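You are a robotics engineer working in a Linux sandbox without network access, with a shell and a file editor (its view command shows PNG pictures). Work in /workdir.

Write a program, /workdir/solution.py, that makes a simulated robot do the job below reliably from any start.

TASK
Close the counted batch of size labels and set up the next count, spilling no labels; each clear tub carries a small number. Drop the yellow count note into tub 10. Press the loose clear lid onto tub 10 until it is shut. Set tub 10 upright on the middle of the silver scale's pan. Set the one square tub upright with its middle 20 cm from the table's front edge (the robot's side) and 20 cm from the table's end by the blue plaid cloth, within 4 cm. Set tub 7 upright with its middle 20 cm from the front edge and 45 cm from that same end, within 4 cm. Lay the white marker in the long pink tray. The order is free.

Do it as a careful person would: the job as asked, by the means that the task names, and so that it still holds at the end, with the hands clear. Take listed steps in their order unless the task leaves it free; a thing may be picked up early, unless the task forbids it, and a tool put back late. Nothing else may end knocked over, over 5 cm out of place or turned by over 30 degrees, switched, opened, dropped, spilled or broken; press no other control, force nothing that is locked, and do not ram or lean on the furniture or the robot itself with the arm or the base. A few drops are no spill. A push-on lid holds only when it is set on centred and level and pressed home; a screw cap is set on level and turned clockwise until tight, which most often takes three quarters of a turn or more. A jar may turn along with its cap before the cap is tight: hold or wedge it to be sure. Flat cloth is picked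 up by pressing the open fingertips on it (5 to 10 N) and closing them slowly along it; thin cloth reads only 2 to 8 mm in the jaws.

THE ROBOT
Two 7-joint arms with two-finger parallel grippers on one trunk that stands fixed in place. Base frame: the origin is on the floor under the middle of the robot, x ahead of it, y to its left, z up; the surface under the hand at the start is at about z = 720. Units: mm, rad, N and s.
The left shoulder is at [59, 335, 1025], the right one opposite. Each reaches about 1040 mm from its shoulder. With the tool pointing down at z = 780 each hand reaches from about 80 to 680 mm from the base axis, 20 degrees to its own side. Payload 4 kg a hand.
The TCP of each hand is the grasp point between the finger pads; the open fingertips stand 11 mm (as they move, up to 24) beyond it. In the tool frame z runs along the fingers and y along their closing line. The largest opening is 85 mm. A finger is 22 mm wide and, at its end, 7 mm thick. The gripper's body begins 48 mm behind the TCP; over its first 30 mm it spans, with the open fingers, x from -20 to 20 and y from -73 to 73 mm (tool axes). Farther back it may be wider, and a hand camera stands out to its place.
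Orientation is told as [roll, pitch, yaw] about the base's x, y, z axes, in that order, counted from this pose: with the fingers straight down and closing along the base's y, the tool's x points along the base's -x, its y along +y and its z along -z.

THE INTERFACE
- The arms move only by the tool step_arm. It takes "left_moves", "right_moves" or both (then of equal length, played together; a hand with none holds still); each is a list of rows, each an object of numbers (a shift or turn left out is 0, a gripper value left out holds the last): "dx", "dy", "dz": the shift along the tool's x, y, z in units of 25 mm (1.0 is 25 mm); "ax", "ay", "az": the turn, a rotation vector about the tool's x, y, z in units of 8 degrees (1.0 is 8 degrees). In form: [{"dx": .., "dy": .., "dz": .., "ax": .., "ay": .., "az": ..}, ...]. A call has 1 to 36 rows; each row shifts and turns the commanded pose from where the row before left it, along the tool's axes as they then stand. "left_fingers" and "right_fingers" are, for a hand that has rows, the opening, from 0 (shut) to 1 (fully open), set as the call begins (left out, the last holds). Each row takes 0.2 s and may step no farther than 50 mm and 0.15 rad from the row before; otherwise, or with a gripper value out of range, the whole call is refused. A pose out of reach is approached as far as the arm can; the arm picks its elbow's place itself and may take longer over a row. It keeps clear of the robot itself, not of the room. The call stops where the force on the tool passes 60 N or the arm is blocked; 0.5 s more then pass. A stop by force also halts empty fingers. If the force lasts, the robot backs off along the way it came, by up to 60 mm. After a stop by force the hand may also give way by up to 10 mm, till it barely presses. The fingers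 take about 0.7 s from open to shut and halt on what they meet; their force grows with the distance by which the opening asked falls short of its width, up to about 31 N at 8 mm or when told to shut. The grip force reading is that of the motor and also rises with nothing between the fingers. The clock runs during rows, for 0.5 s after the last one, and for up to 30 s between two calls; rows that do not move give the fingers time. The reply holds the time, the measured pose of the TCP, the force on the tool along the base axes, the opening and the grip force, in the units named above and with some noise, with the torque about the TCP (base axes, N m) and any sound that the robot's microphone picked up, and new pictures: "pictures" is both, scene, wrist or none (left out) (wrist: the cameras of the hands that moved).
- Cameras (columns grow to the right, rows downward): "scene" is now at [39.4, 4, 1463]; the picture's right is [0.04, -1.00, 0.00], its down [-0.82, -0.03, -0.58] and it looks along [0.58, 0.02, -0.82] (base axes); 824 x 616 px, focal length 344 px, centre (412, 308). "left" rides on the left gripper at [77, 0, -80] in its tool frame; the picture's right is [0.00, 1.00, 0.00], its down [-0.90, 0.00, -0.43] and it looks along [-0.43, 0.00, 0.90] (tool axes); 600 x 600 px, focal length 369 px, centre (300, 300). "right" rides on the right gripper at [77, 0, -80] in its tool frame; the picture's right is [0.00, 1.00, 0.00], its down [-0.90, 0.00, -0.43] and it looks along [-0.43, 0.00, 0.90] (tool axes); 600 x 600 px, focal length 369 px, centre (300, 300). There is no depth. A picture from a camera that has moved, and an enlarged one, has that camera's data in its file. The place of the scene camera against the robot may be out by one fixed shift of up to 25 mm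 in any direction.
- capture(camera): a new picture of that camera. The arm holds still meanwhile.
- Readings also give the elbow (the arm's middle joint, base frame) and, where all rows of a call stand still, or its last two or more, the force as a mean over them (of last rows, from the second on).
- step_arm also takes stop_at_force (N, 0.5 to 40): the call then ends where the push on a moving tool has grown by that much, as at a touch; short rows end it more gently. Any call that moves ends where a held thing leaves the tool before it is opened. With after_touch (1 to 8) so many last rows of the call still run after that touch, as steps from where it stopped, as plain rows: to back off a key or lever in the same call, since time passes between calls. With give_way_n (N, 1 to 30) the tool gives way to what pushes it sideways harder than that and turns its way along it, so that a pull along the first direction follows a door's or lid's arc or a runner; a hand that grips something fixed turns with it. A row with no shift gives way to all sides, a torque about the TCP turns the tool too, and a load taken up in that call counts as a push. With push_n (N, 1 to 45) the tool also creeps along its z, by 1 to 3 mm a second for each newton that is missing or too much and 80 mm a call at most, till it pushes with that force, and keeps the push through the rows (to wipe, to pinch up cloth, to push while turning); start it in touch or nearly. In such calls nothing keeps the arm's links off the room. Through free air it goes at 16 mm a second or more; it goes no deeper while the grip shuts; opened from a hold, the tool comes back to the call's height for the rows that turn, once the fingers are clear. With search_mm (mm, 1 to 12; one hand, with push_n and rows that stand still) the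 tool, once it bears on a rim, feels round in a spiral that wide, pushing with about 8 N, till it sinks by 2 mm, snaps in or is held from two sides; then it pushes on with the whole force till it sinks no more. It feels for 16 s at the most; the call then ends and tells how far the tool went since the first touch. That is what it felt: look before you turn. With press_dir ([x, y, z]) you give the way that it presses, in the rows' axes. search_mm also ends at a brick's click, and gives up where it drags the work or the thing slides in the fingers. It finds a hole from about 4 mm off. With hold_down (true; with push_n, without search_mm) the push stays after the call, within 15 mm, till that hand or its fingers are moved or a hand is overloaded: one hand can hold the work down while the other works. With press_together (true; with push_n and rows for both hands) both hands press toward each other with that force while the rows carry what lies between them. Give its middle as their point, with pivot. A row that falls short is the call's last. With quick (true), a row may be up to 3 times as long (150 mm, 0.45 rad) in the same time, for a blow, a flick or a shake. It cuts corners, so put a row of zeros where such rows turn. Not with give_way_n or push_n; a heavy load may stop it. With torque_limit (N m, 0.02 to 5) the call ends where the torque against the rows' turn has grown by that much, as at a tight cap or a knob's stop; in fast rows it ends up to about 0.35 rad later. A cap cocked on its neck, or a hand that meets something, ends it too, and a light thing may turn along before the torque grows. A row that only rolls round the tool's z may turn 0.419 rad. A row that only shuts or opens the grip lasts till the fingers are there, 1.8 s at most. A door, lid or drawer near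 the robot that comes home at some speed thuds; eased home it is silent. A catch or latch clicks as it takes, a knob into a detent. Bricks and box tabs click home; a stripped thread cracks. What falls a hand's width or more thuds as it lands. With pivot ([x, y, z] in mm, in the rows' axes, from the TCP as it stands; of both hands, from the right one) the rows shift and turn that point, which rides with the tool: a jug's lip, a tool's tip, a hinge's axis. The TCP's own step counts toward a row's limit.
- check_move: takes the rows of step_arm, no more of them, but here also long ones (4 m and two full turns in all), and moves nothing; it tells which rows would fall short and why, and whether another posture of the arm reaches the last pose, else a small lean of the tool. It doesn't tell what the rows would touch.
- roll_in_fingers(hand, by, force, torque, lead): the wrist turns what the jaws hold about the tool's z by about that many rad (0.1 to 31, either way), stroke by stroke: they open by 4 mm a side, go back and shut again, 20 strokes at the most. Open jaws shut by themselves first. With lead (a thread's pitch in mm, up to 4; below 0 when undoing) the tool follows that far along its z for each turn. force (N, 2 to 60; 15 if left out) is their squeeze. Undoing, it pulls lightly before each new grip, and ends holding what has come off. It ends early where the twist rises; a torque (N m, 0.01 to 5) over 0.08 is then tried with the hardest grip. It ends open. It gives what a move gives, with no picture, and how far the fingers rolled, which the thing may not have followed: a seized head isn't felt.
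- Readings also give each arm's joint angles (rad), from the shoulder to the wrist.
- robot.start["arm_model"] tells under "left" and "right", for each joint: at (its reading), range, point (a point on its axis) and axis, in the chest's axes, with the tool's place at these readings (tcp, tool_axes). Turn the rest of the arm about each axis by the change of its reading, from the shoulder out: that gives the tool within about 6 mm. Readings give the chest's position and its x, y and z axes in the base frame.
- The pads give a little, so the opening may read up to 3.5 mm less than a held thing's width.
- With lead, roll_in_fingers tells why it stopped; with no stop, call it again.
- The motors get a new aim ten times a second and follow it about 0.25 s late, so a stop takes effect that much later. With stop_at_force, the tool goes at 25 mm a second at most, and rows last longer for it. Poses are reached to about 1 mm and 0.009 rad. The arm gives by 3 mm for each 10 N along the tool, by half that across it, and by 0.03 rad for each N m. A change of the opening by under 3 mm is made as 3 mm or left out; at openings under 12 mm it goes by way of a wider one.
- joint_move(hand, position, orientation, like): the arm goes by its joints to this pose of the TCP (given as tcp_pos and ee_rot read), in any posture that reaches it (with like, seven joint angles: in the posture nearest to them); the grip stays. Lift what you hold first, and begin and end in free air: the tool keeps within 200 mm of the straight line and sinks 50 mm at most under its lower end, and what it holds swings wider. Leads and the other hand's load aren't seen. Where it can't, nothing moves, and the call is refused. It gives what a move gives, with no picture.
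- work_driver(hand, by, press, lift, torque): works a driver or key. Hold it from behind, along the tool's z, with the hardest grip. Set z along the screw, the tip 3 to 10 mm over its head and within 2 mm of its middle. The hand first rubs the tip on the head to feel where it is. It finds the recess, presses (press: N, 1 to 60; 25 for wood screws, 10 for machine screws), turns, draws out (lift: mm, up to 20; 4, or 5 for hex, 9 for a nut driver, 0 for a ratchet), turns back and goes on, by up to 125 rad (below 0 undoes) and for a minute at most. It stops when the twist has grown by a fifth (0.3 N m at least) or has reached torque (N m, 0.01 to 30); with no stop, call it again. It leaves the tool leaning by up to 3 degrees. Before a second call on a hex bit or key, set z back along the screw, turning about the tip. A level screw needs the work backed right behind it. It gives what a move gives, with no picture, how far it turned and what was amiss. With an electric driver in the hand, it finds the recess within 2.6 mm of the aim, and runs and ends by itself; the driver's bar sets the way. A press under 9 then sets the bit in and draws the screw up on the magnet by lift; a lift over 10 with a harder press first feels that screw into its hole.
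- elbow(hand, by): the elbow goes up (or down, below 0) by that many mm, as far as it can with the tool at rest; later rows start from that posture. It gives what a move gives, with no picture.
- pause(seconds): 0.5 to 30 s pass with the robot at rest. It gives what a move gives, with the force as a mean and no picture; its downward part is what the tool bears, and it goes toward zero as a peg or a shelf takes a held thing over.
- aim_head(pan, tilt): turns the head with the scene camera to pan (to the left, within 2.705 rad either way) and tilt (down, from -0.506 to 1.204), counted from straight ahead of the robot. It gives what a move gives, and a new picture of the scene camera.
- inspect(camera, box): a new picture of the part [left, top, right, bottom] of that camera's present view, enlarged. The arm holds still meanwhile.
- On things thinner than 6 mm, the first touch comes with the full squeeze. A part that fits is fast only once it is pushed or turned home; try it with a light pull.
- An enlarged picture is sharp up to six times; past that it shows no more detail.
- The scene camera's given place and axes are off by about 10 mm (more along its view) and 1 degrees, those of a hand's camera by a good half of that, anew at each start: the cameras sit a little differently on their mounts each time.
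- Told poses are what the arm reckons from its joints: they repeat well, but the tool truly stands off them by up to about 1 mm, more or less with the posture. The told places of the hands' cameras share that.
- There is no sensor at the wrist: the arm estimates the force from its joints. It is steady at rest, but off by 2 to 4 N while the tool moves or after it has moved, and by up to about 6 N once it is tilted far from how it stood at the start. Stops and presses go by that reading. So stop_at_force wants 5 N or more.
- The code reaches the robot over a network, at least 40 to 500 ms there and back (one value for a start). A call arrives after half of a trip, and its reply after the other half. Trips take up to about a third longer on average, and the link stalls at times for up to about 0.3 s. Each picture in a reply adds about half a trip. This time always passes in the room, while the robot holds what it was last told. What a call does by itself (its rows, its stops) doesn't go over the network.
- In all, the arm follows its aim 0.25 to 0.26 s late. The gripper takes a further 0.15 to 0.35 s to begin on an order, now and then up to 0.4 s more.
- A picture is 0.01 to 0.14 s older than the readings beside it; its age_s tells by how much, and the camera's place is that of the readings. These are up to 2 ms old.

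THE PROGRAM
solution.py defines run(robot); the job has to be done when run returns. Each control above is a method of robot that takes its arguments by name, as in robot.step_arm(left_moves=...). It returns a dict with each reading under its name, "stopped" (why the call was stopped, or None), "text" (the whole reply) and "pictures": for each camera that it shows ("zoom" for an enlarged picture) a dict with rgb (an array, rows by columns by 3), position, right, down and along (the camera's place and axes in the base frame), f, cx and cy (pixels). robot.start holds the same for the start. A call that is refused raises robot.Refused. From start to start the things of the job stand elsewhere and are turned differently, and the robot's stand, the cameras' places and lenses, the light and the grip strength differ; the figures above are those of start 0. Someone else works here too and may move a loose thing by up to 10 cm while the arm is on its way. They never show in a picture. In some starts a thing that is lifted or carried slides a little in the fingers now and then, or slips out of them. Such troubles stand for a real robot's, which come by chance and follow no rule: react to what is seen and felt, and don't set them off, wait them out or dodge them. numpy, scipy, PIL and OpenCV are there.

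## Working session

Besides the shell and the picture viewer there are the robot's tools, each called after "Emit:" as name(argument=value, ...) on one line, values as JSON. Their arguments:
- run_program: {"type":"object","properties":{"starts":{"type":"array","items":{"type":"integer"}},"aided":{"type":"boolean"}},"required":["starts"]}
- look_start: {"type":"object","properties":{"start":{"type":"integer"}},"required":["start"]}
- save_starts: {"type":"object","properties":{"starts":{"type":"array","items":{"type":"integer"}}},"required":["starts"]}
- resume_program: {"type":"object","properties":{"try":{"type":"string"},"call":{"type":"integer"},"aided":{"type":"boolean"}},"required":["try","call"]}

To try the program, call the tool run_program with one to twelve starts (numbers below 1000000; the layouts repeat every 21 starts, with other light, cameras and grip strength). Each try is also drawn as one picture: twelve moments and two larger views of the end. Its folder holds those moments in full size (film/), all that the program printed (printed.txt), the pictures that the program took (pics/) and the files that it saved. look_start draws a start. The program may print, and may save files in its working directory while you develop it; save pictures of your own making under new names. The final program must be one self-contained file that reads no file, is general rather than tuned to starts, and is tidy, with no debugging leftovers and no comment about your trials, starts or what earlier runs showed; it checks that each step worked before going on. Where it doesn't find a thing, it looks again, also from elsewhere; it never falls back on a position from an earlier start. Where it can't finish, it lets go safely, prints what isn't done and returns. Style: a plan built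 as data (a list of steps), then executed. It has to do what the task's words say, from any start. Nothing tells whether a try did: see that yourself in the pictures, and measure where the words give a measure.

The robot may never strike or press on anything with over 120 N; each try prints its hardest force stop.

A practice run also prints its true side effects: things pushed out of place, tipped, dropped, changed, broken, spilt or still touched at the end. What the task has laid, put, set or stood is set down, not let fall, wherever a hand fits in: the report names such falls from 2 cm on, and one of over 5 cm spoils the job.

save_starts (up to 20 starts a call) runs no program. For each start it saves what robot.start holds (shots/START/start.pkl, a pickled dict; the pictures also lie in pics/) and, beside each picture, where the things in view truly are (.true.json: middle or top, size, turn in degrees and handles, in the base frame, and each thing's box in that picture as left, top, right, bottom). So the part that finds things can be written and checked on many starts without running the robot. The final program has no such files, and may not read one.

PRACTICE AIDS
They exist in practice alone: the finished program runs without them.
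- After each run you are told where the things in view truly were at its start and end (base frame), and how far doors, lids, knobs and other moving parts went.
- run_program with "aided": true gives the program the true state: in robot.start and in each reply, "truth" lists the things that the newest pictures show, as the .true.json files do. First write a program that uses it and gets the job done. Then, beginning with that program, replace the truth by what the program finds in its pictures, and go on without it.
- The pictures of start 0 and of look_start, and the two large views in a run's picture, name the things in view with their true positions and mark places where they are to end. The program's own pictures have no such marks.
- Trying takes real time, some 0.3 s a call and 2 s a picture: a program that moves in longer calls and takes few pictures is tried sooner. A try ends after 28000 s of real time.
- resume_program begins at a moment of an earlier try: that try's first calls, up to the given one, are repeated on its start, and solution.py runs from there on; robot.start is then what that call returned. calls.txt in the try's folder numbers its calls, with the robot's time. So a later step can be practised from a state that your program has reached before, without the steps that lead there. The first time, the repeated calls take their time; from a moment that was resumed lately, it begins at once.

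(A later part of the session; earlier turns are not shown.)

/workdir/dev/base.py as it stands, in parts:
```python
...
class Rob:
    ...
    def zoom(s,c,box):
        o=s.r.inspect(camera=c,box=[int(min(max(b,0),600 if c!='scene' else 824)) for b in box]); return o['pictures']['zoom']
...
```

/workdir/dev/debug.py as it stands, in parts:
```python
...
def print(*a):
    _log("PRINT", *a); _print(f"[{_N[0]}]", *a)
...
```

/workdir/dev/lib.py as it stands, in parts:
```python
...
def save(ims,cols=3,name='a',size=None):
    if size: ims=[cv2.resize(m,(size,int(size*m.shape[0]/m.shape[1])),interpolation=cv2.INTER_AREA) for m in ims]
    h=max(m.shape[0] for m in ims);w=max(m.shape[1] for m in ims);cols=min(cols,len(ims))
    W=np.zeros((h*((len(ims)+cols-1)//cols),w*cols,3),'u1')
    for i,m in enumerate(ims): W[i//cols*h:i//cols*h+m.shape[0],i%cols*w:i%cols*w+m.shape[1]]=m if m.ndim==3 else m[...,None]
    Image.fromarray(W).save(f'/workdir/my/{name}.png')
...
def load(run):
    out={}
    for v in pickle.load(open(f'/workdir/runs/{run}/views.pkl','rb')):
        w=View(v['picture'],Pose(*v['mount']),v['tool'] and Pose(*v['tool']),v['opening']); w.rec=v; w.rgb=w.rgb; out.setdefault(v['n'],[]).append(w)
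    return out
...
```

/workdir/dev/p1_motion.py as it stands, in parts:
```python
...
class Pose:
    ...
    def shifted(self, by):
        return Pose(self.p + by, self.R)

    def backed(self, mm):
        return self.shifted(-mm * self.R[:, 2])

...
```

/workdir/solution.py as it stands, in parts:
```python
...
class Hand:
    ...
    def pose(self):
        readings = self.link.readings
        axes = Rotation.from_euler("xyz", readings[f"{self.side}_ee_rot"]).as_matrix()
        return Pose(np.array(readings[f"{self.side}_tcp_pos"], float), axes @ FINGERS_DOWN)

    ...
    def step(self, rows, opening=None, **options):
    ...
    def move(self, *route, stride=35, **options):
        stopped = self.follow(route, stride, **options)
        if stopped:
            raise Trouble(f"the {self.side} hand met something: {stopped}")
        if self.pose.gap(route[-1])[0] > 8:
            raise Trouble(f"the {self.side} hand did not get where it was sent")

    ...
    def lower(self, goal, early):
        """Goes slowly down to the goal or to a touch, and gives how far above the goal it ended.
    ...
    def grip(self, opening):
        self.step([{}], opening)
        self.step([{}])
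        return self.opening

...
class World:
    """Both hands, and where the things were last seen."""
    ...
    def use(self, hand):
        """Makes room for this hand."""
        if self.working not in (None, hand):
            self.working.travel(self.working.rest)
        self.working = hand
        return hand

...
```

View /workdir/my/a.png

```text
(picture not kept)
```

```bash
cd /workdir && cat dev/p3_hand.py; cat dev/debug.py
```

```text
# ---------------------------------------------------------------- a hand

CAMERA = np.array([77.0, 0.0, -80.0])
SIGHT = turn(Y, -15) @ Z    # a line of sight of the hand camera that passes clear of the fingers


@cache
def hand_points(opening):
    """Points that fill out the fingers, the gripper's body and the camera, in the tool frame."""
    body = np.array(list(product((-38, 38), (-55, 55), (-80, -150))))
    camera = CAMERA + np.array(list(product((-25, 25), (-48, 48), (-30, 16))))
    points = [a + part * (b - a) for corners in gripper_parts(opening) + [body, camera]
              for a, b in combinations(corners, 2) for part in (0, 0.5, 1)]
    return np.unique(np.round(points), axis=0)


def spaced(route, mm, degrees):
    """The poses of a route, filled in to no more than this far apart."""
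    poses = [route[0]]
    for a, b in zip(route, route[1:]):
        count = max(1, math.ceil(max(np.divide(a.gap(b), (mm, degrees)))))
        poses += [a.toward(b, (k + 1) / count) for k in range(count)]
    return poses


class Hand:
    def __init__(self, link, side):
        self.link, self.side = link, side
        self.sign = 1 if side == "left" else -1
        self.arm = Kinematics(link.robot.start, side)
        self.shoulder = np.array([59.0, 335.0 * self.sign, 1025.0])
        self.rest = Pose(np.array([400.0, 520.0 * self.sign, 1040.0]), down(90 * self.sign))
        self.mount = None
        self.taken_at = None        # where the hand closed on what it holds

    @property
    def pose(self):
        readings = self.link.readings
        axes = Rotation.from_euler("xyz", readings[f"{self.side}_ee_rot"]).as_matrix()
        return Pose(np.array(readings[f"{self.side}_tcp_pos"], float), axes @ FINGERS_DOWN)

    @property
    def opening(self):
        return min(max(self.link.readings[f"{self.side}_grip_width"], 0.0), OPEN)

    def step(self, rows, opening=None, **options):
        options[f"{self.side}_moves"] = rows
        if opening is not None:
            options[f"{self.side}_fingers"] = opening / OPEN
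        reply = self.link("step_arm", **options)
        if "left the tool" in (reply["stopped"] or ""):
            self.taken_at = None
            raise Trouble(f"what the {self.side} hand held has left its fingers")
        return reply

    def follow(self, route, stride, **options):
        """Moves in straight lines, stride mm to a row; tells why it stopped, or None."""
        poses = spaced([self.pose, *route], stride, min(7.0, max(2.0, stride / 4)))
        steps = [a.inverse() @ b for a, b in zip(poses, poses[1:])]
        rows = [dict(zip(("dx", "dy", "dz", "ax", "ay", "az"),
                         np.r_[step.p / 25, np.degrees(rotvec(step.R)) / 8].tolist()))
                for step in steps]
        for first in range(0, len(rows), 36):
            stopped = self.step(rows[first:first + 36], **options)["stopped"]
            if stopped:
                return stopped
        return None

    def move(self, *route, stride=35, **options):
        stopped = self.follow(route, stride, **options)
        if stopped:
            raise Trouble(f"the {self.side} hand met something: {stopped}")
        if self.pose.gap(route[-1])[0] > 8:
            raise Trouble(f"the {self.side} hand did not get where it was sent")

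    def settle(self, goal):
        for _ in range(3):
            if max(np.divide(self.pose.gap(goal), (0.6, 0.4))) > 1:
                self.move(goal, stride=10)

    def lower(self, goal, early):
        """Goes slowly down to the goal or to a touch, and gives how far above the goal it ended.

        A touch that comes more than early mm too soon is felt for once more."""
        for _ in range(2):
            self.follow([goal], 2.5, stop_at_force=5)
            short = self.pose.p[2] - goal.p[2]
            if short < early:
                break
        return short

    def feel(self, expected):
        """Brings the fingertips onto the surface that they should meet at about this pose."""
        self.move(expected.shifted(6 * Z), stride=10, stop_at_force=8)
        if not 1.5 < self.lower(expected.shifted(-6 * Z), early=10) < 10:
            raise Trouble(f"the {self.side} hand did not feel the surface where it should be")

    def ease_off(self):
        """Lifts the fingertips off what they press on, by about a millimetre at most."""
        pressed = self.pose.p[2]
        for _ in range(12):
            if self.pose.p[2] < pressed + 0.6:
                self.move(self.pose.shifted(0.8 * Z))

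    def grip(self, opening):
        self.step([{}], opening)
        self.step([{}])
        return self.opening

    def rise(self):
        """Draws the hand back along its fingers, and up to the height for travel."""
        here = self.pose
        if here.p[2] < TRAVEL_Z - 5:
            out = here.backed(min(60.0, TRAVEL_Z - here.p[2]))
            routes = [[out, Pose(at_height(out.p, TRAVEL_Z) - inward * heading(bearing(
                out.p - self.shoulder)), out.R)] for inward in (0, 40, 80)]
            self.follow(max(routes, key=lambda route: min(self.arm.margin(route), 0.1)), 35)

    def travel(self, goal, opening=OPEN):
        """Takes the hand over everything to a pose in free air; what it holds, it keeps."""
        mm, degrees = self.pose.gap(goal)
        low = min(self.pose.p[2], goal.p[2]) < TABLE_Z + 125
        if mm > (30 if low else 150) or degrees > 25 or self.arm.margin([self.pose, goal]) < 0.1:
            self.rise()
            self.swing(Pose(at_height(goal.p, max(goal.p[2], TRAVEL_Z)), goal.R))
        if self.taken_at is None and abs(self.opening - opening) > 3:
            self.step([{}], opening)
        if max(np.divide(self.pose.gap(goal), (3, 2))) > 1:
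            self.move(goal)

    def swing(self, goal):
        posture = self.arm.posture(goal)
        angles = Rotation.from_matrix(goal.R @ FINGERS_DOWN).as_euler("xyz")
        like = {} if posture is None else {"like": posture.tolist()}
        reply = self.link("joint_move", hand=self.side, position=goal.p.tolist(),
                          orientation=angles.tolist(), **like)
        if reply["stopped"]:
            raise Trouble(f"the {self.side} arm was stopped: {reply['stopped']}")

    def reaches(self, route, margin=0.15):
        """Whether the arm can come down to the route's first pose and follow it."""
        first = route[0]
        above = Pose(at_height(first.p, max(first.p[2], TRAVEL_Z)), first.R)
        return self.arm.margin([above, *route]) > margin

    def vantage(self, point, distance, yaw=None, ray=-Z, slants=(0, 12, 24, 36)):
        """A pose within reach in which the camera sees the point, if may be along the ray."""
        yaw = self.pose.facing if yaw is None else yaw
        outward = heading(bearing(point - self.shoulder))
        options = []
        for slant, roll in product(slants, range(0, 360, 20)):
            sight = turn(np.cross(outward, Z), slant) @ ray
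            upright = down(roll)
            axes = Rotation.align_vectors([sight], [upright @ SIGHT])[0].as_matrix() @ upright
            pose = Pose(point - distance * sight - axes @ CAMERA, axes)
            cost = slant / 8 + pose.tilt / 12 + abs(wrap(pose.facing - yaw)) / 80
            options.append((cost, pose))
        for _, pose in sorted(options, key=lambda option: option[0]):
            if pose.p[2] > TABLE_Z + 125 and self.reaches([pose], 0.25):
                return pose
        raise Trouble(f"the {self.side} hand cannot get a view of that place")

    def capture(self):
        picture = self.link("capture", camera=self.side)["pictures"][self.side]
        return picture, self.pose, self.opening

    def look(self):
        picture, tool, opening = self.capture()
        return View(picture, self.mount, tool, opening)

    def wait_for_rest(self):
        """Waits a minute at most for the picture to stay the same; gives it, and whether it did."""
        earlier, same = self.look(), 0
        for _ in range(15):
            self.link("pause", seconds=4)
            view = self.look()
            earlier, same = (view, 0) if view.differs_from(earlier) else (earlier, same + 1)
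            if same == 4:
                break
        return [view], same == 4

    def magnify(self, point, half=45):
        """An enlarged view of the place around a point."""
        readings = View(self.link.readings["pictures"][self.side], self.mount)
        column, row = np.clip(readings.pixels(point), half, 600 - half).astype(int).tolist()
        box = [column - half, row - half, column + half, row + half]
        return View(self.link("inspect", camera=self.side, box=box)["pictures"]["zoom"], self.mount)

    def put_back(self):
        """Brings what is held down again where it was taken."""
        if self.taken_at is not None:
            origin, self.taken_at = self.taken_at, None
            over = Pose(at_height(origin.p, max(self.pose.p[2], origin.p[2] + 15)), origin.R)
            self.follow([over], 15, stop_at_force=8)
            self.lower(Pose(at_height(self.pose.p, origin.p[2]), self.pose.R), early=4)


# ==== development only: log of calls and findings
import pickle, traceback, time as _time
np.set_printoptions(precision=1, suppress=True, linewidth=200)
_TN = {'the note':'count note','the lid':'tub lid','tub 10':'number 10 tub','tub 10 with its lid':'tub lid','tub 7':'number 7 tub','the square tub':'square number 8 tub','the scale':'kitchen scale','the tray':'long pink tray','the marker':'marker pen'}
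_L = []; _V = []; _T = {}; _N = [0]; _W = []; _OUT = []
def _log(*a):
    _L.append(f"[{_N[0]}] " + " ".join(str(x) for x in a))
_print = print
def print(*a):
    _log("PRINT", *a); _print(f"[{_N[0]}]", *a)
_call = Link.__call__
def _logged(self, control, **k):
    o = _call(self, control, **k); _N[0] += 1
    if o.get('truth') is not None:
        _T.clear(); _T.update({t['name']: t for t in o['truth']})
    side = k.get('hand') or k.get('camera') or ('left' if 'left_moves' in k else 'right')
    if control in ('step_arm', 'joint_move'):
        extra = [l[:160] for l in o['text'].split('\n') if not l.startswith(('left_','right_','chest','head','time_s','pictures','left joints','right joints'))]
        opt = {a: (round(b, 2) if isinstance(b, float) else b) for a, b in k.items() if a in ('stop_at_force','push_n', side+'_fingers')}
        _log(f"t{o['time_s']:.0f}", control[:5], side[0], len(k.get(side+'_moves', ())), opt or '', np.array(o[side+'_tcp_pos']), np.degrees(o[side+'_ee_rot']).round(), 'w', o[side+'_grip_width'], 'F', o[side+'_force'], extra or '')
    return o
Link.__call__ = _logged
_vinit = View.__init__
def _view(self, picture, mount=None, tool=None, opening=OPEN):
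    _vinit(self, picture, mount, tool, opening); self.n = _N[0]
    if mount is not None and not any(v['picture'] is picture for v in _V):
        _V.append(dict(n=_N[0], picture=picture, mount=(mount.p, mount.R), tool=tool and (tool.p, tool.R), opening=opening, truth=dict(_T), fits=[]))
    self.rec = next((v for v in _V if v['picture'] is picture), None)
View.__init__ = _view
def _err(shape, pose):
    t = _T.get(_TN.get(shape.name))
    if not t: return ''
    return f"ERR {pose.p[:2] - t['centre'][:2]} {wrap(pose.yaw - 90 - (t.get('yaw') or 0), 90):.1f} truez {t['centre'][2]} tilt {t.get('tilt')}"
_support = support
def support(shape, views, pose):
    r = _support(shape, views, pose)
    if len(views) == 1 and views[0].rec:
        _log('   fit', shape.name, pose.p, f"yaw {pose.yaw:.1f} tilt {pose.tilt:.1f} s {r[0]:.2f} v {r[1]:.2f}", _err(shape, pose) if r[0] > .5 else '')
        views[0].rec['fits'].append((shape.name, pose.p, pose.R, r))
    return r
_ls = least_squares
def least_squares(f, x, **k):
    r = _ls(f, x, **k)
    if k['f_scale'] < 1: _log('inliers', int(np.sum(np.all(abs(f(r.x).reshape(2, -1)) < 1.2, axis=0))), len(f(r.x)) // 2)
    return r
_read = read_number
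def read_number(view, frame):
    r = _read(view, frame); _log('   number', r); view.rec['fits'].append(('sticker', frame.p, frame.R, r)); return r
_stock = World.take_stock
def _stocked(self):
    _W.append(self); r = _stock(self)
    for h in self.hands: _log('mount', h.side, h.mount.p, np.degrees(rotvec(h.mount.R)))
    _log('table', self.table.p, round(self.table.yaw, 2), self.side)
    for s, p in self.where.items(): _log('survey', s.name, p.p, round(p.yaw, 1))
    return r
World.take_stock = _stocked
_perform = perform
def perform(world, step):
    _log('=====', step.words); return _perform(world, step)
_run = run
def run(robot):
    try:
        _run(robot)
    except Exception:
        print(traceback.format_exc())
    finally:
        open('log.txt', 'w').write("\n".join(_L) + "\n")
        pickle.dump(_V, open('views.pkl', 'wb'))
        _print('calls', _N[0], 'cpu', round(_time.process_time()))
def _differs(self, other):
    change = cv2.blur(bright(*cv2.split(self.rgb)) - bright(*cv2.split(other.rgb)), (3, 3))
    n = _T.get('count note'); t = _T.get('number 10 tub')
    _log('   change', np.sum(abs(change - np.median(change)) > 0.45), (t['centre'][:2], t['yaw']) if t else '', [int(c[2]) - 720 for c in n['own_corners']] if n else '')
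    return _dif(self, other)
_dif = View.differs_from; View.differs_from = _differs
```

```bash
cd /workdir && sed -n 1,202p dev/p1_motion.py | grep -n "def tips_at" -A12; grep -n "def gripper_parts" -A22 dev/p2_vision.py; grep -n "TIP\b\|^TIP\|^OPEN\|^TABLE_Z\|^TRAVEL_Z" dev/p1_motion.py; grep -n "set tub 7" -A45 runs/088_start42000/log.txt | cut -c1-200 | head -70
```

```text
116:def tips_at(point, axes):
117-    """The tool pose that has its fingertips at this point."""
118-    return Pose(np.asarray(point, float) - TIP * axes[:, 2], axes)
119-
120-
121-# ---------------------------------------------------------------- the arms
122-
123-class Kinematics:
124-    """The arm as robot.start describes it, to choose postures and grips within reach."""
125-
126-    EASY = np.array([0.0, 0.8, -0.7, 1.6, 0.6, 1.0, 0.0])
127-
128-    def __init__(self, start, side):
33:def gripper_parts(opening):
34-    """Corner points, in the tool frame, of convex parts that enclose the fingers."""
35-    half = opening / 2
36-    tip = math.sqrt(57.5 ** 2 - (half - 5.5) ** 2) - 33
37-    finger = [(11, half, tip), (11, half + 8, tip), (11, half, tip - 38), (11, half + 17, tip - 38)]
38-    links = [(18, half, tip - 38), (18, half + 28, tip - 38), (20, 0, -55), (20, 70, -55)]
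39-    return [np.array([(sx * x, sy * y, z) for x, y, z in part for sx in (-1, 1)])
40-            for part in (finger, links) for sy in (-1, 1)]
41-
42-
43-class View:
44-    """A picture with its camera's place, corrected by the mount, and the fingers left out."""
45-
46-    def __init__(self, picture, mount=None, tool=None, opening=OPEN):
47-        self.rgb = picture["rgb"].astype(np.float32)
48-        self.focal = picture["f"]
49-        self.centre = np.array([picture["cx"], picture["cy"]]) - 0.5
50-        axes = np.array([picture["right"], picture["down"], picture["along"]], float).T
51-        self.camera = Pose(np.array(picture["position"], float), axes)
52-        if mount is not None:
53-            self.camera = self.camera @ mount
54-        self.hidden = np.zeros(self.rgb.shape[:2], np.uint8)
55-        for part in gripper_parts(opening) if tool is not None else ():
19:TABLE_Z = 720.0
21:TRAVEL_Z = 900.0            # the TCP crosses the table at this height or above
22:TIP = 24.3                  # nearly shut fingertips stand this far beyond the TCP
23:OPEN = 85.0
118:    return Pose(np.asarray(point, float) - TIP * axes[:, 2], axes)grep: runs/088_start42000/log.txt: No such file or directory
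```

```bash
cd /workdir && ls runs/08[0-9]*/log.txt | tail -20; f=$(ls runs/08[0-7]*/log.txt | tail -1); echo $f; grep -n "set tub 7" -A45 $f | cut -c1-200 | head -70; sed -n 296,318p runs/095_start63003/calls.txt
```

```text
runs/080_start10503/log.txt
runs/080_start10506/log.txt
runs/080_start10509/log.txt
runs/080_start10517/log.txt
runs/080_start10518/log.txt
runs/080_start10520/log.txt
runs/082_start10518/log.txt
runs/083_start10518/log.txt
runs/084_start10518/log.txt
runs/085_start10518/log.txt
runs/086_start10518/log.txt
runs/087_start21001/log.txt
runs/087_start21002/log.txt
runs/087_start21005/log.txt
runs/087_start21008/log.txt
runs/087_start21011/log.txt
runs/087_start21018/log.txt
runs/087_start21018/log.txt
277:[270] ===== set tub 7 in its place
278-[271] t560 joint l 0  [778.6  25.1 899.9] [ -8.  24. 116.] w 85.2 F [-1.0, 1.1, 1.2] 
279-[272] t561 step_ l 1  [777.7  25.6 883.5] [ -8.  25. 116.] w 85.2 F [-0.3, -0.1, 0.9] 
280-[273]    fit tub 7 [829.5 -33.3 762.4] yaw -11.0 tilt 0.0 s 0.99 v 1.00 
281-[274] t563 step_ l 2  [772.7  30.3 899.5] [ -8.  25. 116.] w 85.2 F [-0.1, 1.6, 0.0] 
282-[275] t567 joint l 0  [671.   23.1 917.4] [-20. -23.  18.] w 85.2 F [-0.2, 0.6, 0.9] 
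283-[277]    number 7
284-[278] t572 joint l 0  [738.8   8.7 899.1] [-11.  12.  77.] w 85.2 F [0.1, 0.5, -0.5] 
285-[279] t574 step_ l 1 {'left_fingers': 0.29} [739.3   9.2 899.7] [-11.  12.  77.] w 25.2 F [-1.2, 0.9, 1.6] 
286-[280] t575 step_ l 1  [739.2  10.  877.3] [-11.  12.  77.] w 25.2 F [-0.8, -0.2, 0.2] 
287-[281]    fit tub 7 [829.7 -33.3 762.4] yaw -10.9 tilt 0.0 s 0.96 v 0.92 
288-[282] t576 step_ l 3  [750.9  -9.5 804.5] [-11.  12.  77.] w 25.2 F [-0.8, 0.1, 1.1] 
289-[283] t578 step_ l 4 {'stop_at_force': 8} [755.9 -16.9 771.3] [-11.  12.  77.] w 25.2 F [-0.9, 0.4, 1.1] 
290-[284] t580 step_ l 1 {'left_fingers': 0.13} [755.9 -16.8 771.5] [-11.  12.  77.] w 11.2 F [-0.9, 0.4, 1.2] 
291-[285] t582 step_ l 1 {'left_fingers': 0.0} [755.7 -17.  771.8] [-11.  12.  77.] w 7.2 F [-0.5, 0.9, 2.0] 
292-[286] t583 step_ l 1  [755.7 -17.5 771.6] [-11.  12.  77.] w 7.2 F [-1.9, 1.6, 3.0] 
293-[287] t585 step_ l 5  [755.8 -16.5 806. ] [-11.  12.  77.] w 7.2 F [-1.3, 0.4, 0.0] 
294-[288] t590 step_ l 18  [458.8 117.7 806.2] [-11.  12.  76.] w 7.2 F [-0.8, 0.4, 0.1] 
295-[289] t593 step_ l 14 {'stop_at_force': 5} [458.2 116.9 774.4] [-11.  12.  77.] w 7.2 F [-0.8, 0.8, 3.3] 
296-[290] t595 step_ l 1 {'left_fingers': 0.29} [457.2 116.8 772.3] [-11.  12.  77.] w 24.8 F [-0.5, 0.6, 0.6] 
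297-[291] t596 step_ l 1  [457.3 116.7 772.5] [-11.  12.  77.] w 24.8 F [-0.5, 0.5, 0.6] 
298-[292] t597 step_ l 4  [453.6 123.5 801.3] [-11.  12.  77.] w 24.8 F [-1.3, 0.5, 1.7] 
299-[293] t599 step_ l 4  [444.4 138.1 900.6] [-11.  12.  77.] w 24.8 F [-2.1, 0.3, 0.5] 
300-[294] t601 joint l 0  [540.8 152.7 900.3] [-0. 15. 80.] w 24.8 F [-1.3, 1.3, -0.4] 
301-[295] t602 step_ l 1 {'left_fingers': 1.0} [540.6 152.8 900.5] [-0. 15. 80.] w 84.8 F [-1.4, 1.3, -0.3] 
302-[296] t603 step_ l 1  [540.4 152.4 894.6] [ 0. 15. 80.] w 84.8 F [-1.0, 0.8, 1.3] 
303-[297]    fit tub 7 [532.4  99.2 762.4] yaw -10.9 tilt 0.0 s 1.00 v 1.00 
304-[297] ===== lay the marker in the tray
305-[298] t605 step_ l 2  [541.5 153.8 900.3] [-0. 15. 80.] w 84.8 F [-0.5, -0.6, 0.2] 
306-[299] t608 joint l 0  [ 399.8  520.2 1040.2] [-0. -0. 90.] w 84.8 F [0.4, -0.7, -0.5] 
307-[300] t612 joint r 0  [ 628.1 -196.   971.5] [3. 3. 1.] w 85.2 F [1.0, 0.6, 0.1] 
308-[301]    fit the tray [ 623.5 -182.9  727.5] yaw -89.9 tilt 0.0 s 0.88 v 1.00 
309-[302] t615 joint r 0  [ 665.  -235.3  900.9] [  0.  15. -40.] w 85.2 F [1.8, 0.2, 1.2] 
310-[303] t616 step_ r 2  [ 663.9 -235.5  862.1] [ -0.  15. -40.] w 85.2 F [0.1, -0.3, 0.1] 
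311-[304]    fit the marker [ 623.4 -200.8  731. ] yaw 90.1 tilt 0.0 s 1.00 v 1.00 
312-[304] ===== drop the note into tub 10
313-[304] ===== press the lid onto tub 10
314-[304] ===== set tub 10 on the scale
315-[305] t618 step_ r 3  [ 672.1 -241.3  901.3] [  0.  15. -40.] w 85.2 F [0.1, 1.0, 0.5] 
316-[306] t621 joint r 0  [ 511.8 -284.6  900.1] [  0.  15. -40.] w 85.2 F [2.6, 1.0, 0.4] 
317-[307] t622 step_ r 1  [ 512.  -284.3  870.4] [ -0.  15. -40.] w 85.2 F [1.4, 0.7, 0.6] 
318-[308]    fit the scale [ 470.7 -249.7  737.5] yaw -179.9 tilt 0.0 s 0.82 v 0.96 
319-[308]    fit the scale [ 470.7 -249.7  737.5] yaw 0.1 tilt 0.0 s 0.82 v 0.96 
320-[308]    fit the scale [ 494.2 -249.6  737.5] yaw 0.1 tilt 0.0 s 0.65 v 0.84 
321-[309] t623 step_ r 2  [ 531.7 -285.6  928.6] [  0.  15. -40.] w 85.2 F [0.8, 0.9, -0.2] 
322-[310]    fit tub 10 with its lid [ 491.3 -251.3  795.5] yaw 0.4 tilt 0.0 s 0.77 v 0.78 
--
333:[313] ===== set tub 7 in its place
334-[314] t632 joint l 0  [522.9 151.7 900.7] [  0.  15. 100.] w 84.8 F [0.6, 0.3, 0.2] 
335-[315] t632 step_ l 1  [523.5 152.4 894.5] [  0.  15. 100.] w 84.8 F [-0.8, 0.5, 0.9] 
336-[316]    fit tub 7 [532.7  99.3 762.4] yaw -10.9 tilt 0.0 s 1.00 v 1.00 
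337-[316] ===== take the hands away
338-[317] t634 step_ l 2  [523.4 153.7 900.9] [  0.  15. 100.] w 84.8 F [-0.7, 1.1, 0.2] 
339-[318] t638 joint l 0  [ 399.9  520.4 1040.5] [-0.  0. 90.] w 84.8 F [0.0, 0.1, -0.1] 
340-[318] PRINT All steps are done.
296 639.5 s capture
297 640.0 s inspect
298 644.0 s joint_move
299 645.6 s step_arm
300 646.7 s step_arm
301 647.1 s capture
302 649.6 s step_arm
303 652.5 s step_arm
304 654.0 s step_arm
305 655.6 s step_arm
306 656.6 s step_arm
307 658.5 s step_arm
308 663.0 s step_arm
309 666.6 s step_arm
310 668.1 s step_arm
311 669.1 s step_arm
312 670.7 s step_arm
313 672.5 s step_arm
314 675.3 s joint_move
315 677.1 s step_arm
316 678.2 s step_arm
317 678.5 s capture
318 681.8 s joint_move
```

```bash
cd /workdir && cat > dev/x_pinch.py <<'E'
def exp(w):
    h = w.use(w.hands[0]); L = w.link
    def shot(tag):
        L("inspect", camera="left", box=[205, 290, 395, 480]); print(tag, h.pose.p, h.opening)
    shot("above")
    start = h.pose
    h.move(start.backed(-22), stride=10); shot("-13")
    h.move(start.backed(-29), stride=10); shot("-6")
    h.move(start.backed(-35), stride=10); shot("down")
    h.step([{}], 18); shot("18")
    h.step([{}], 11); shot("11")
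    h.grip(0); shot("shut")
    g = h.pose
    h.move(g.shifted(34 * Z), stride=8); shot("lifted")
    h.move(g.shifted(np.array([-297, 134, 34.])), stride=20); shot("carried")
    h.lower(g.shifted(np.array([-297, 134, 1.])), early=4); shot("set")
    h.grip(25); shot("open")
    h.move(h.pose.backed(30), stride=10); shot("back")
E
cat > dev/xq.sh <<'E'
#!/bin/sh
# xq.sh exp.py layout: parts + debug + bare world (no mounts), for resume
cd /workdir; python3 - $2 > /tmp/model.py <<'PY'
import pickle,sys,numpy as np
s=pickle.load(open(f'shots/{sys.argv[1]}/start.pkl','rb'))
def L(x): return {k:L(v) for k,v in x.items()} if isinstance(x,dict) else np.asarray(x).tolist()
print("_MODEL =",L({k:s[k] for k in ('arm_model','chest position','chest axes')}))
print('''
def _run(robot):
    robot.start.update(_MODEL); w=World(robot)
    if 'left_tcp_pos' not in robot.start: w.link('pause',seconds=0.5)
    exp(w)
''')
PY
cat dev/p[0-9]_*.py dev/debug.py /tmp/model.py $1 > solution.py
E
chmod +x dev/xq.sh; dev/xq.sh dev/x_pinch.py 3; python3 -c "print(63003%21)"; grep -n "class Link" -A25 dev/p1_motion.py
```

```text
3
190:class Link:
191-    """The robot's controls, with the newest readings and all sounds kept."""
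192-
193-    def __init__(self, robot):
194-        self.robot = robot
195-        self.readings = dict(robot.start)
196-        self.heard = ""
197-
198-    def __call__(self, control, **arguments):
199-        reply = getattr(self.robot, control)(**arguments)
200-        self.readings.update(reply)
201-        self.heard += "".join(line for line in reply["text"].splitlines() if "heard" in line)
202-        return reply
```

Emit:
resume_program(try="095_start63003", call=302)

```text
start 63003: the program ran to its end; ended at 679 s after 25 calls; force stops 0; side effects: none; picture: runs/096_start63003/film.png
truly, at the start (base frame, mm): count note middle [490.0, 310.0, 721.0], its own corners [[461.0, 323.0, 722.0], [476.0, 282.0, 722.0], [519.0, 297.0, 720.0], [504.0, 338.0, 720.0]], 100% lying open; number 10 tub middle [378.0, 97.0, 749.0], turned -96.0 degrees; kitchen scale pan top [438.0, -250.0, 738.0], turned -90.0 degrees; marker pen middle [684.0, 58.0, 727.0], turned -37.0 degrees; pen tray top [576.0, -185.0, 724.0], turned -90.0 degrees; number 7 tub middle [778.0, -34.0, 742.0], turned -101.0 degrees; square number 8 tub middle [699.0, 257.0, 756.0], turned -90.0 degrees; xxxl size label middle [642.0, 232.0, 728.0], its own corners [[648.0, 244.0, 730.0], [636.0, 244.0, 725.0], [635.0, 220.0, 726.0], [648.0, 220.0, 733.0]], 100% lying open; xxxl size label middle [650.0, 264.0, 729.0], its own corners [[659.0, 274.0, 730.0], [645.0, 277.0, 729.0], [641.0, 253.0, 728.0], [654.0, 251.0, 730.0]], 100% lying open; xxxl size label middle [647.0, 293.0, 727.0], its own corners [[653.0, 306.0, 725.0], [639.0, 304.0, 725.0], [642.0, 280.0, 727.0], [656.0, 282.0, 728.0]], 100% lying open; xxxl size label middle [655.0, 286.0, 730.0], its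 own corners [[659.0, 272.0, 731.0], [668.0, 282.0, 733.0], [652.0, 299.0, 728.0], [642.0, 289.0, 728.0]], 100% lying open; xxxl size label middle [657.0, 258.0, 731.0], its own corners [[649.0, 247.0, 732.0], [643.0, 260.0, 732.0], [665.0, 269.0, 730.0], [671.0, 256.0, 730.0]], 100% lying open; xxxl size label middle [648.0, 224.0, 729.0], its own corners [[644.0, 237.0, 727.0], [657.0, 235.0, 731.0], [653.0, 211.0, 731.0], [640.0, 213.0, 728.0]], 100% lying open; xxxl size label middle [650.0, 283.0, 726.0], its own corners [[662.0, 275.0, 726.0], [649.0, 269.0, 728.0], [639.0, 290.0, 725.0], [652.0, 296.0, 726.0]], 100% lying open; xxl size label middle [651.0, 248.0, 727.0], its own corners [[653.0, 234.0, 726.0], [640.0, 240.0, 725.0], [649.0, 262.0, 728.0], [662.0, 256.0, 728.0]], 100% lying open; xxxl size label middle [661.0, 257.0, 732.0], its own corners [[648.0, 255.0, 733.0], [657.0, 244.0, 734.0], [675.0, 260.0, 730.0], [665.0, 271.0, 731.0]], 100% lying open
truly, at the end (base frame, mm): count note middle [482.0, -221.0, 760.0], its own corners [[458.0, -231.0, 742.0], [501.0, -241.0, 745.0], [506.0, -211.0, 779.0], [463.0, -201.0, 777.0]], 76% lying open; number 10 tub middle [436.0, -245.0, 767.0], turned -89.0 degrees; kitchen scale pan top [438.0, -250.0, 738.0], turned -90.0 degrees; marker pen middle [577.0, -190.0, 731.0], turned 0.0 degrees; pen tray top [575.0, -185.0, 724.0], turned -90.0 degrees; number 7 tub middle [482.0, 99.0, 742.0], turned -101.0 degrees; square number 8 tub middle [483.0, 350.0, 756.0], turned -90.0 degrees; xxxl size label middle [459.0, 299.0, 729.0], its own corners [[470.0, 308.0, 730.0], [473.0, 294.0, 729.0], [449.0, 290.0, 728.0], [446.0, 303.0, 731.0]], 100% lying open; xxxl size label middle [445.0, 308.0, 727.0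], its own corners [[454.0, 319.0, 728.0], [440.0, 322.0, 726.0], [435.0, 298.0, 726.0], [449.0, 295.0, 727.0]], 100% lying open; xxl size label middle [467.0, 302.0, 727.0], its own corners [[455.0, 296.0, 727.0], [466.0, 288.0, 725.0], [479.0, 308.0, 728.0], [468.0, 316.0, 729.0]], 100% lying open; xxxl size label middle [481.0, 299.0, 729.0], its own corners [[485.0, 311.0, 732.0], [494.0, 300.0, 732.0], [476.0, 286.0, 726.0], [467.0, 297.0, 728.0]], 100% lying open; xxxl size label middle [437.0, 317.0, 729.0], its own corners [[432.0, 330.0, 727.0], [445.0, 328.0, 731.0], [441.0, 305.0, 731.0], [428.0, 307.0, 728.0]], 100% lying open; xxxl size label middle [500.0, 297.0, 731.0], its own corners [[507.0, 309.0, 735.0], [514.0, 298.0, 730.0], [494.0, 285.0, 728.0], [487.0, 297.0, 731.0]], 100% lying open; xxl size label middle [487.0, 304.0, 728.0], its own corners [[496.0, 314.0, 730.0], [482.0, 316.0, 730.0], [478.0, 293.0, 726.0], [492.0, 291.0, 727.0]], 100% lying open; xxxl size label middle [438.0, 319.0, 728.0], its own corners [[448.0, 310.0, 730.0], [451.0, 324.0, 730.0], [428.0, 329.0, 725.0], [425.0, 315.0, 725.0]], 100% lying open; xxxl size label middle [516.0, 293.0, 729.0], its own corners [[504.0, 301.0, 730.0], [503.0, 287.0, 728.0], [527.0, 286.0, 728.0], [528.0, 299.0, 730.0]], 100% lying open
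truly, parts that move: kitchen scale tare button slides from 0 (shut) to 2 (open) mm: -0 at the start, -0 to -0 on the way, -0 at the end
[1] above [697.7 -18.7 803.4] 24.8
[3] -13 [701.4 -19.6 782.1] 24.8
[5] -6 [702.7 -19.8 773.7] 24.8
[7] down [704.6 -20.  769. ] 24.8
[9] 18 [704.6 -20.1 769.5] 18.0
[11] 11 [704.5 -20.1 769.5] 10.8
[14] shut [704.8 -20.2 770.5] 7.2
[16] lifted [704.1 -21.  803.7] 6.8
[18] carried [407.9 114.9 803.8] 6.8
[20] set [407.1 113.4 771.6] 6.8
[23] open [407.2 113.4 771.7] 24.8
[25] back [401.3 114.9 801.2] 24.8
calls 25 cpu 1
```

```bash
cd /workdir && cat > dev/zs.py <<'E'
# zs.py run [size] [cols]: all zoom pictures of a try -> my/a.png
import sys,glob
from PIL import Image, ImageDraw
fs=sorted(sum((glob.glob(f'/workdir/runs/{p}*/pics/*zoom.png') for p in sys.argv[1].split(',')),[]))
S=int(sys.argv[2]) if len(sys.argv)>2 else 480; C=int(sys.argv[3]) if len(sys.argv)>3 else 4
if len(sys.argv)>4: fs=fs[-int(sys.argv[4]):]
o=Image.new('RGB',(S*C,S*((len(fs)+C-1)//C)))
for i,f in enumerate(fs):
    m=Image.open(f).convert('RGB').resize((S,S),Image.LANCZOS).point(lambda v:int(255*(v/255)**0.65)); ImageDraw.Draw(m).text((4,4),f.split('/')[-3][4:]+' '+f.split('/')[-1],fill=(255,255,0)); o.paste(m,((i%C)*S,(i//C)*S))
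o.save('/workdir/my/a.png')
E
python3 dev/zs.py 096 480 4 12
```

```text
(no output)
```

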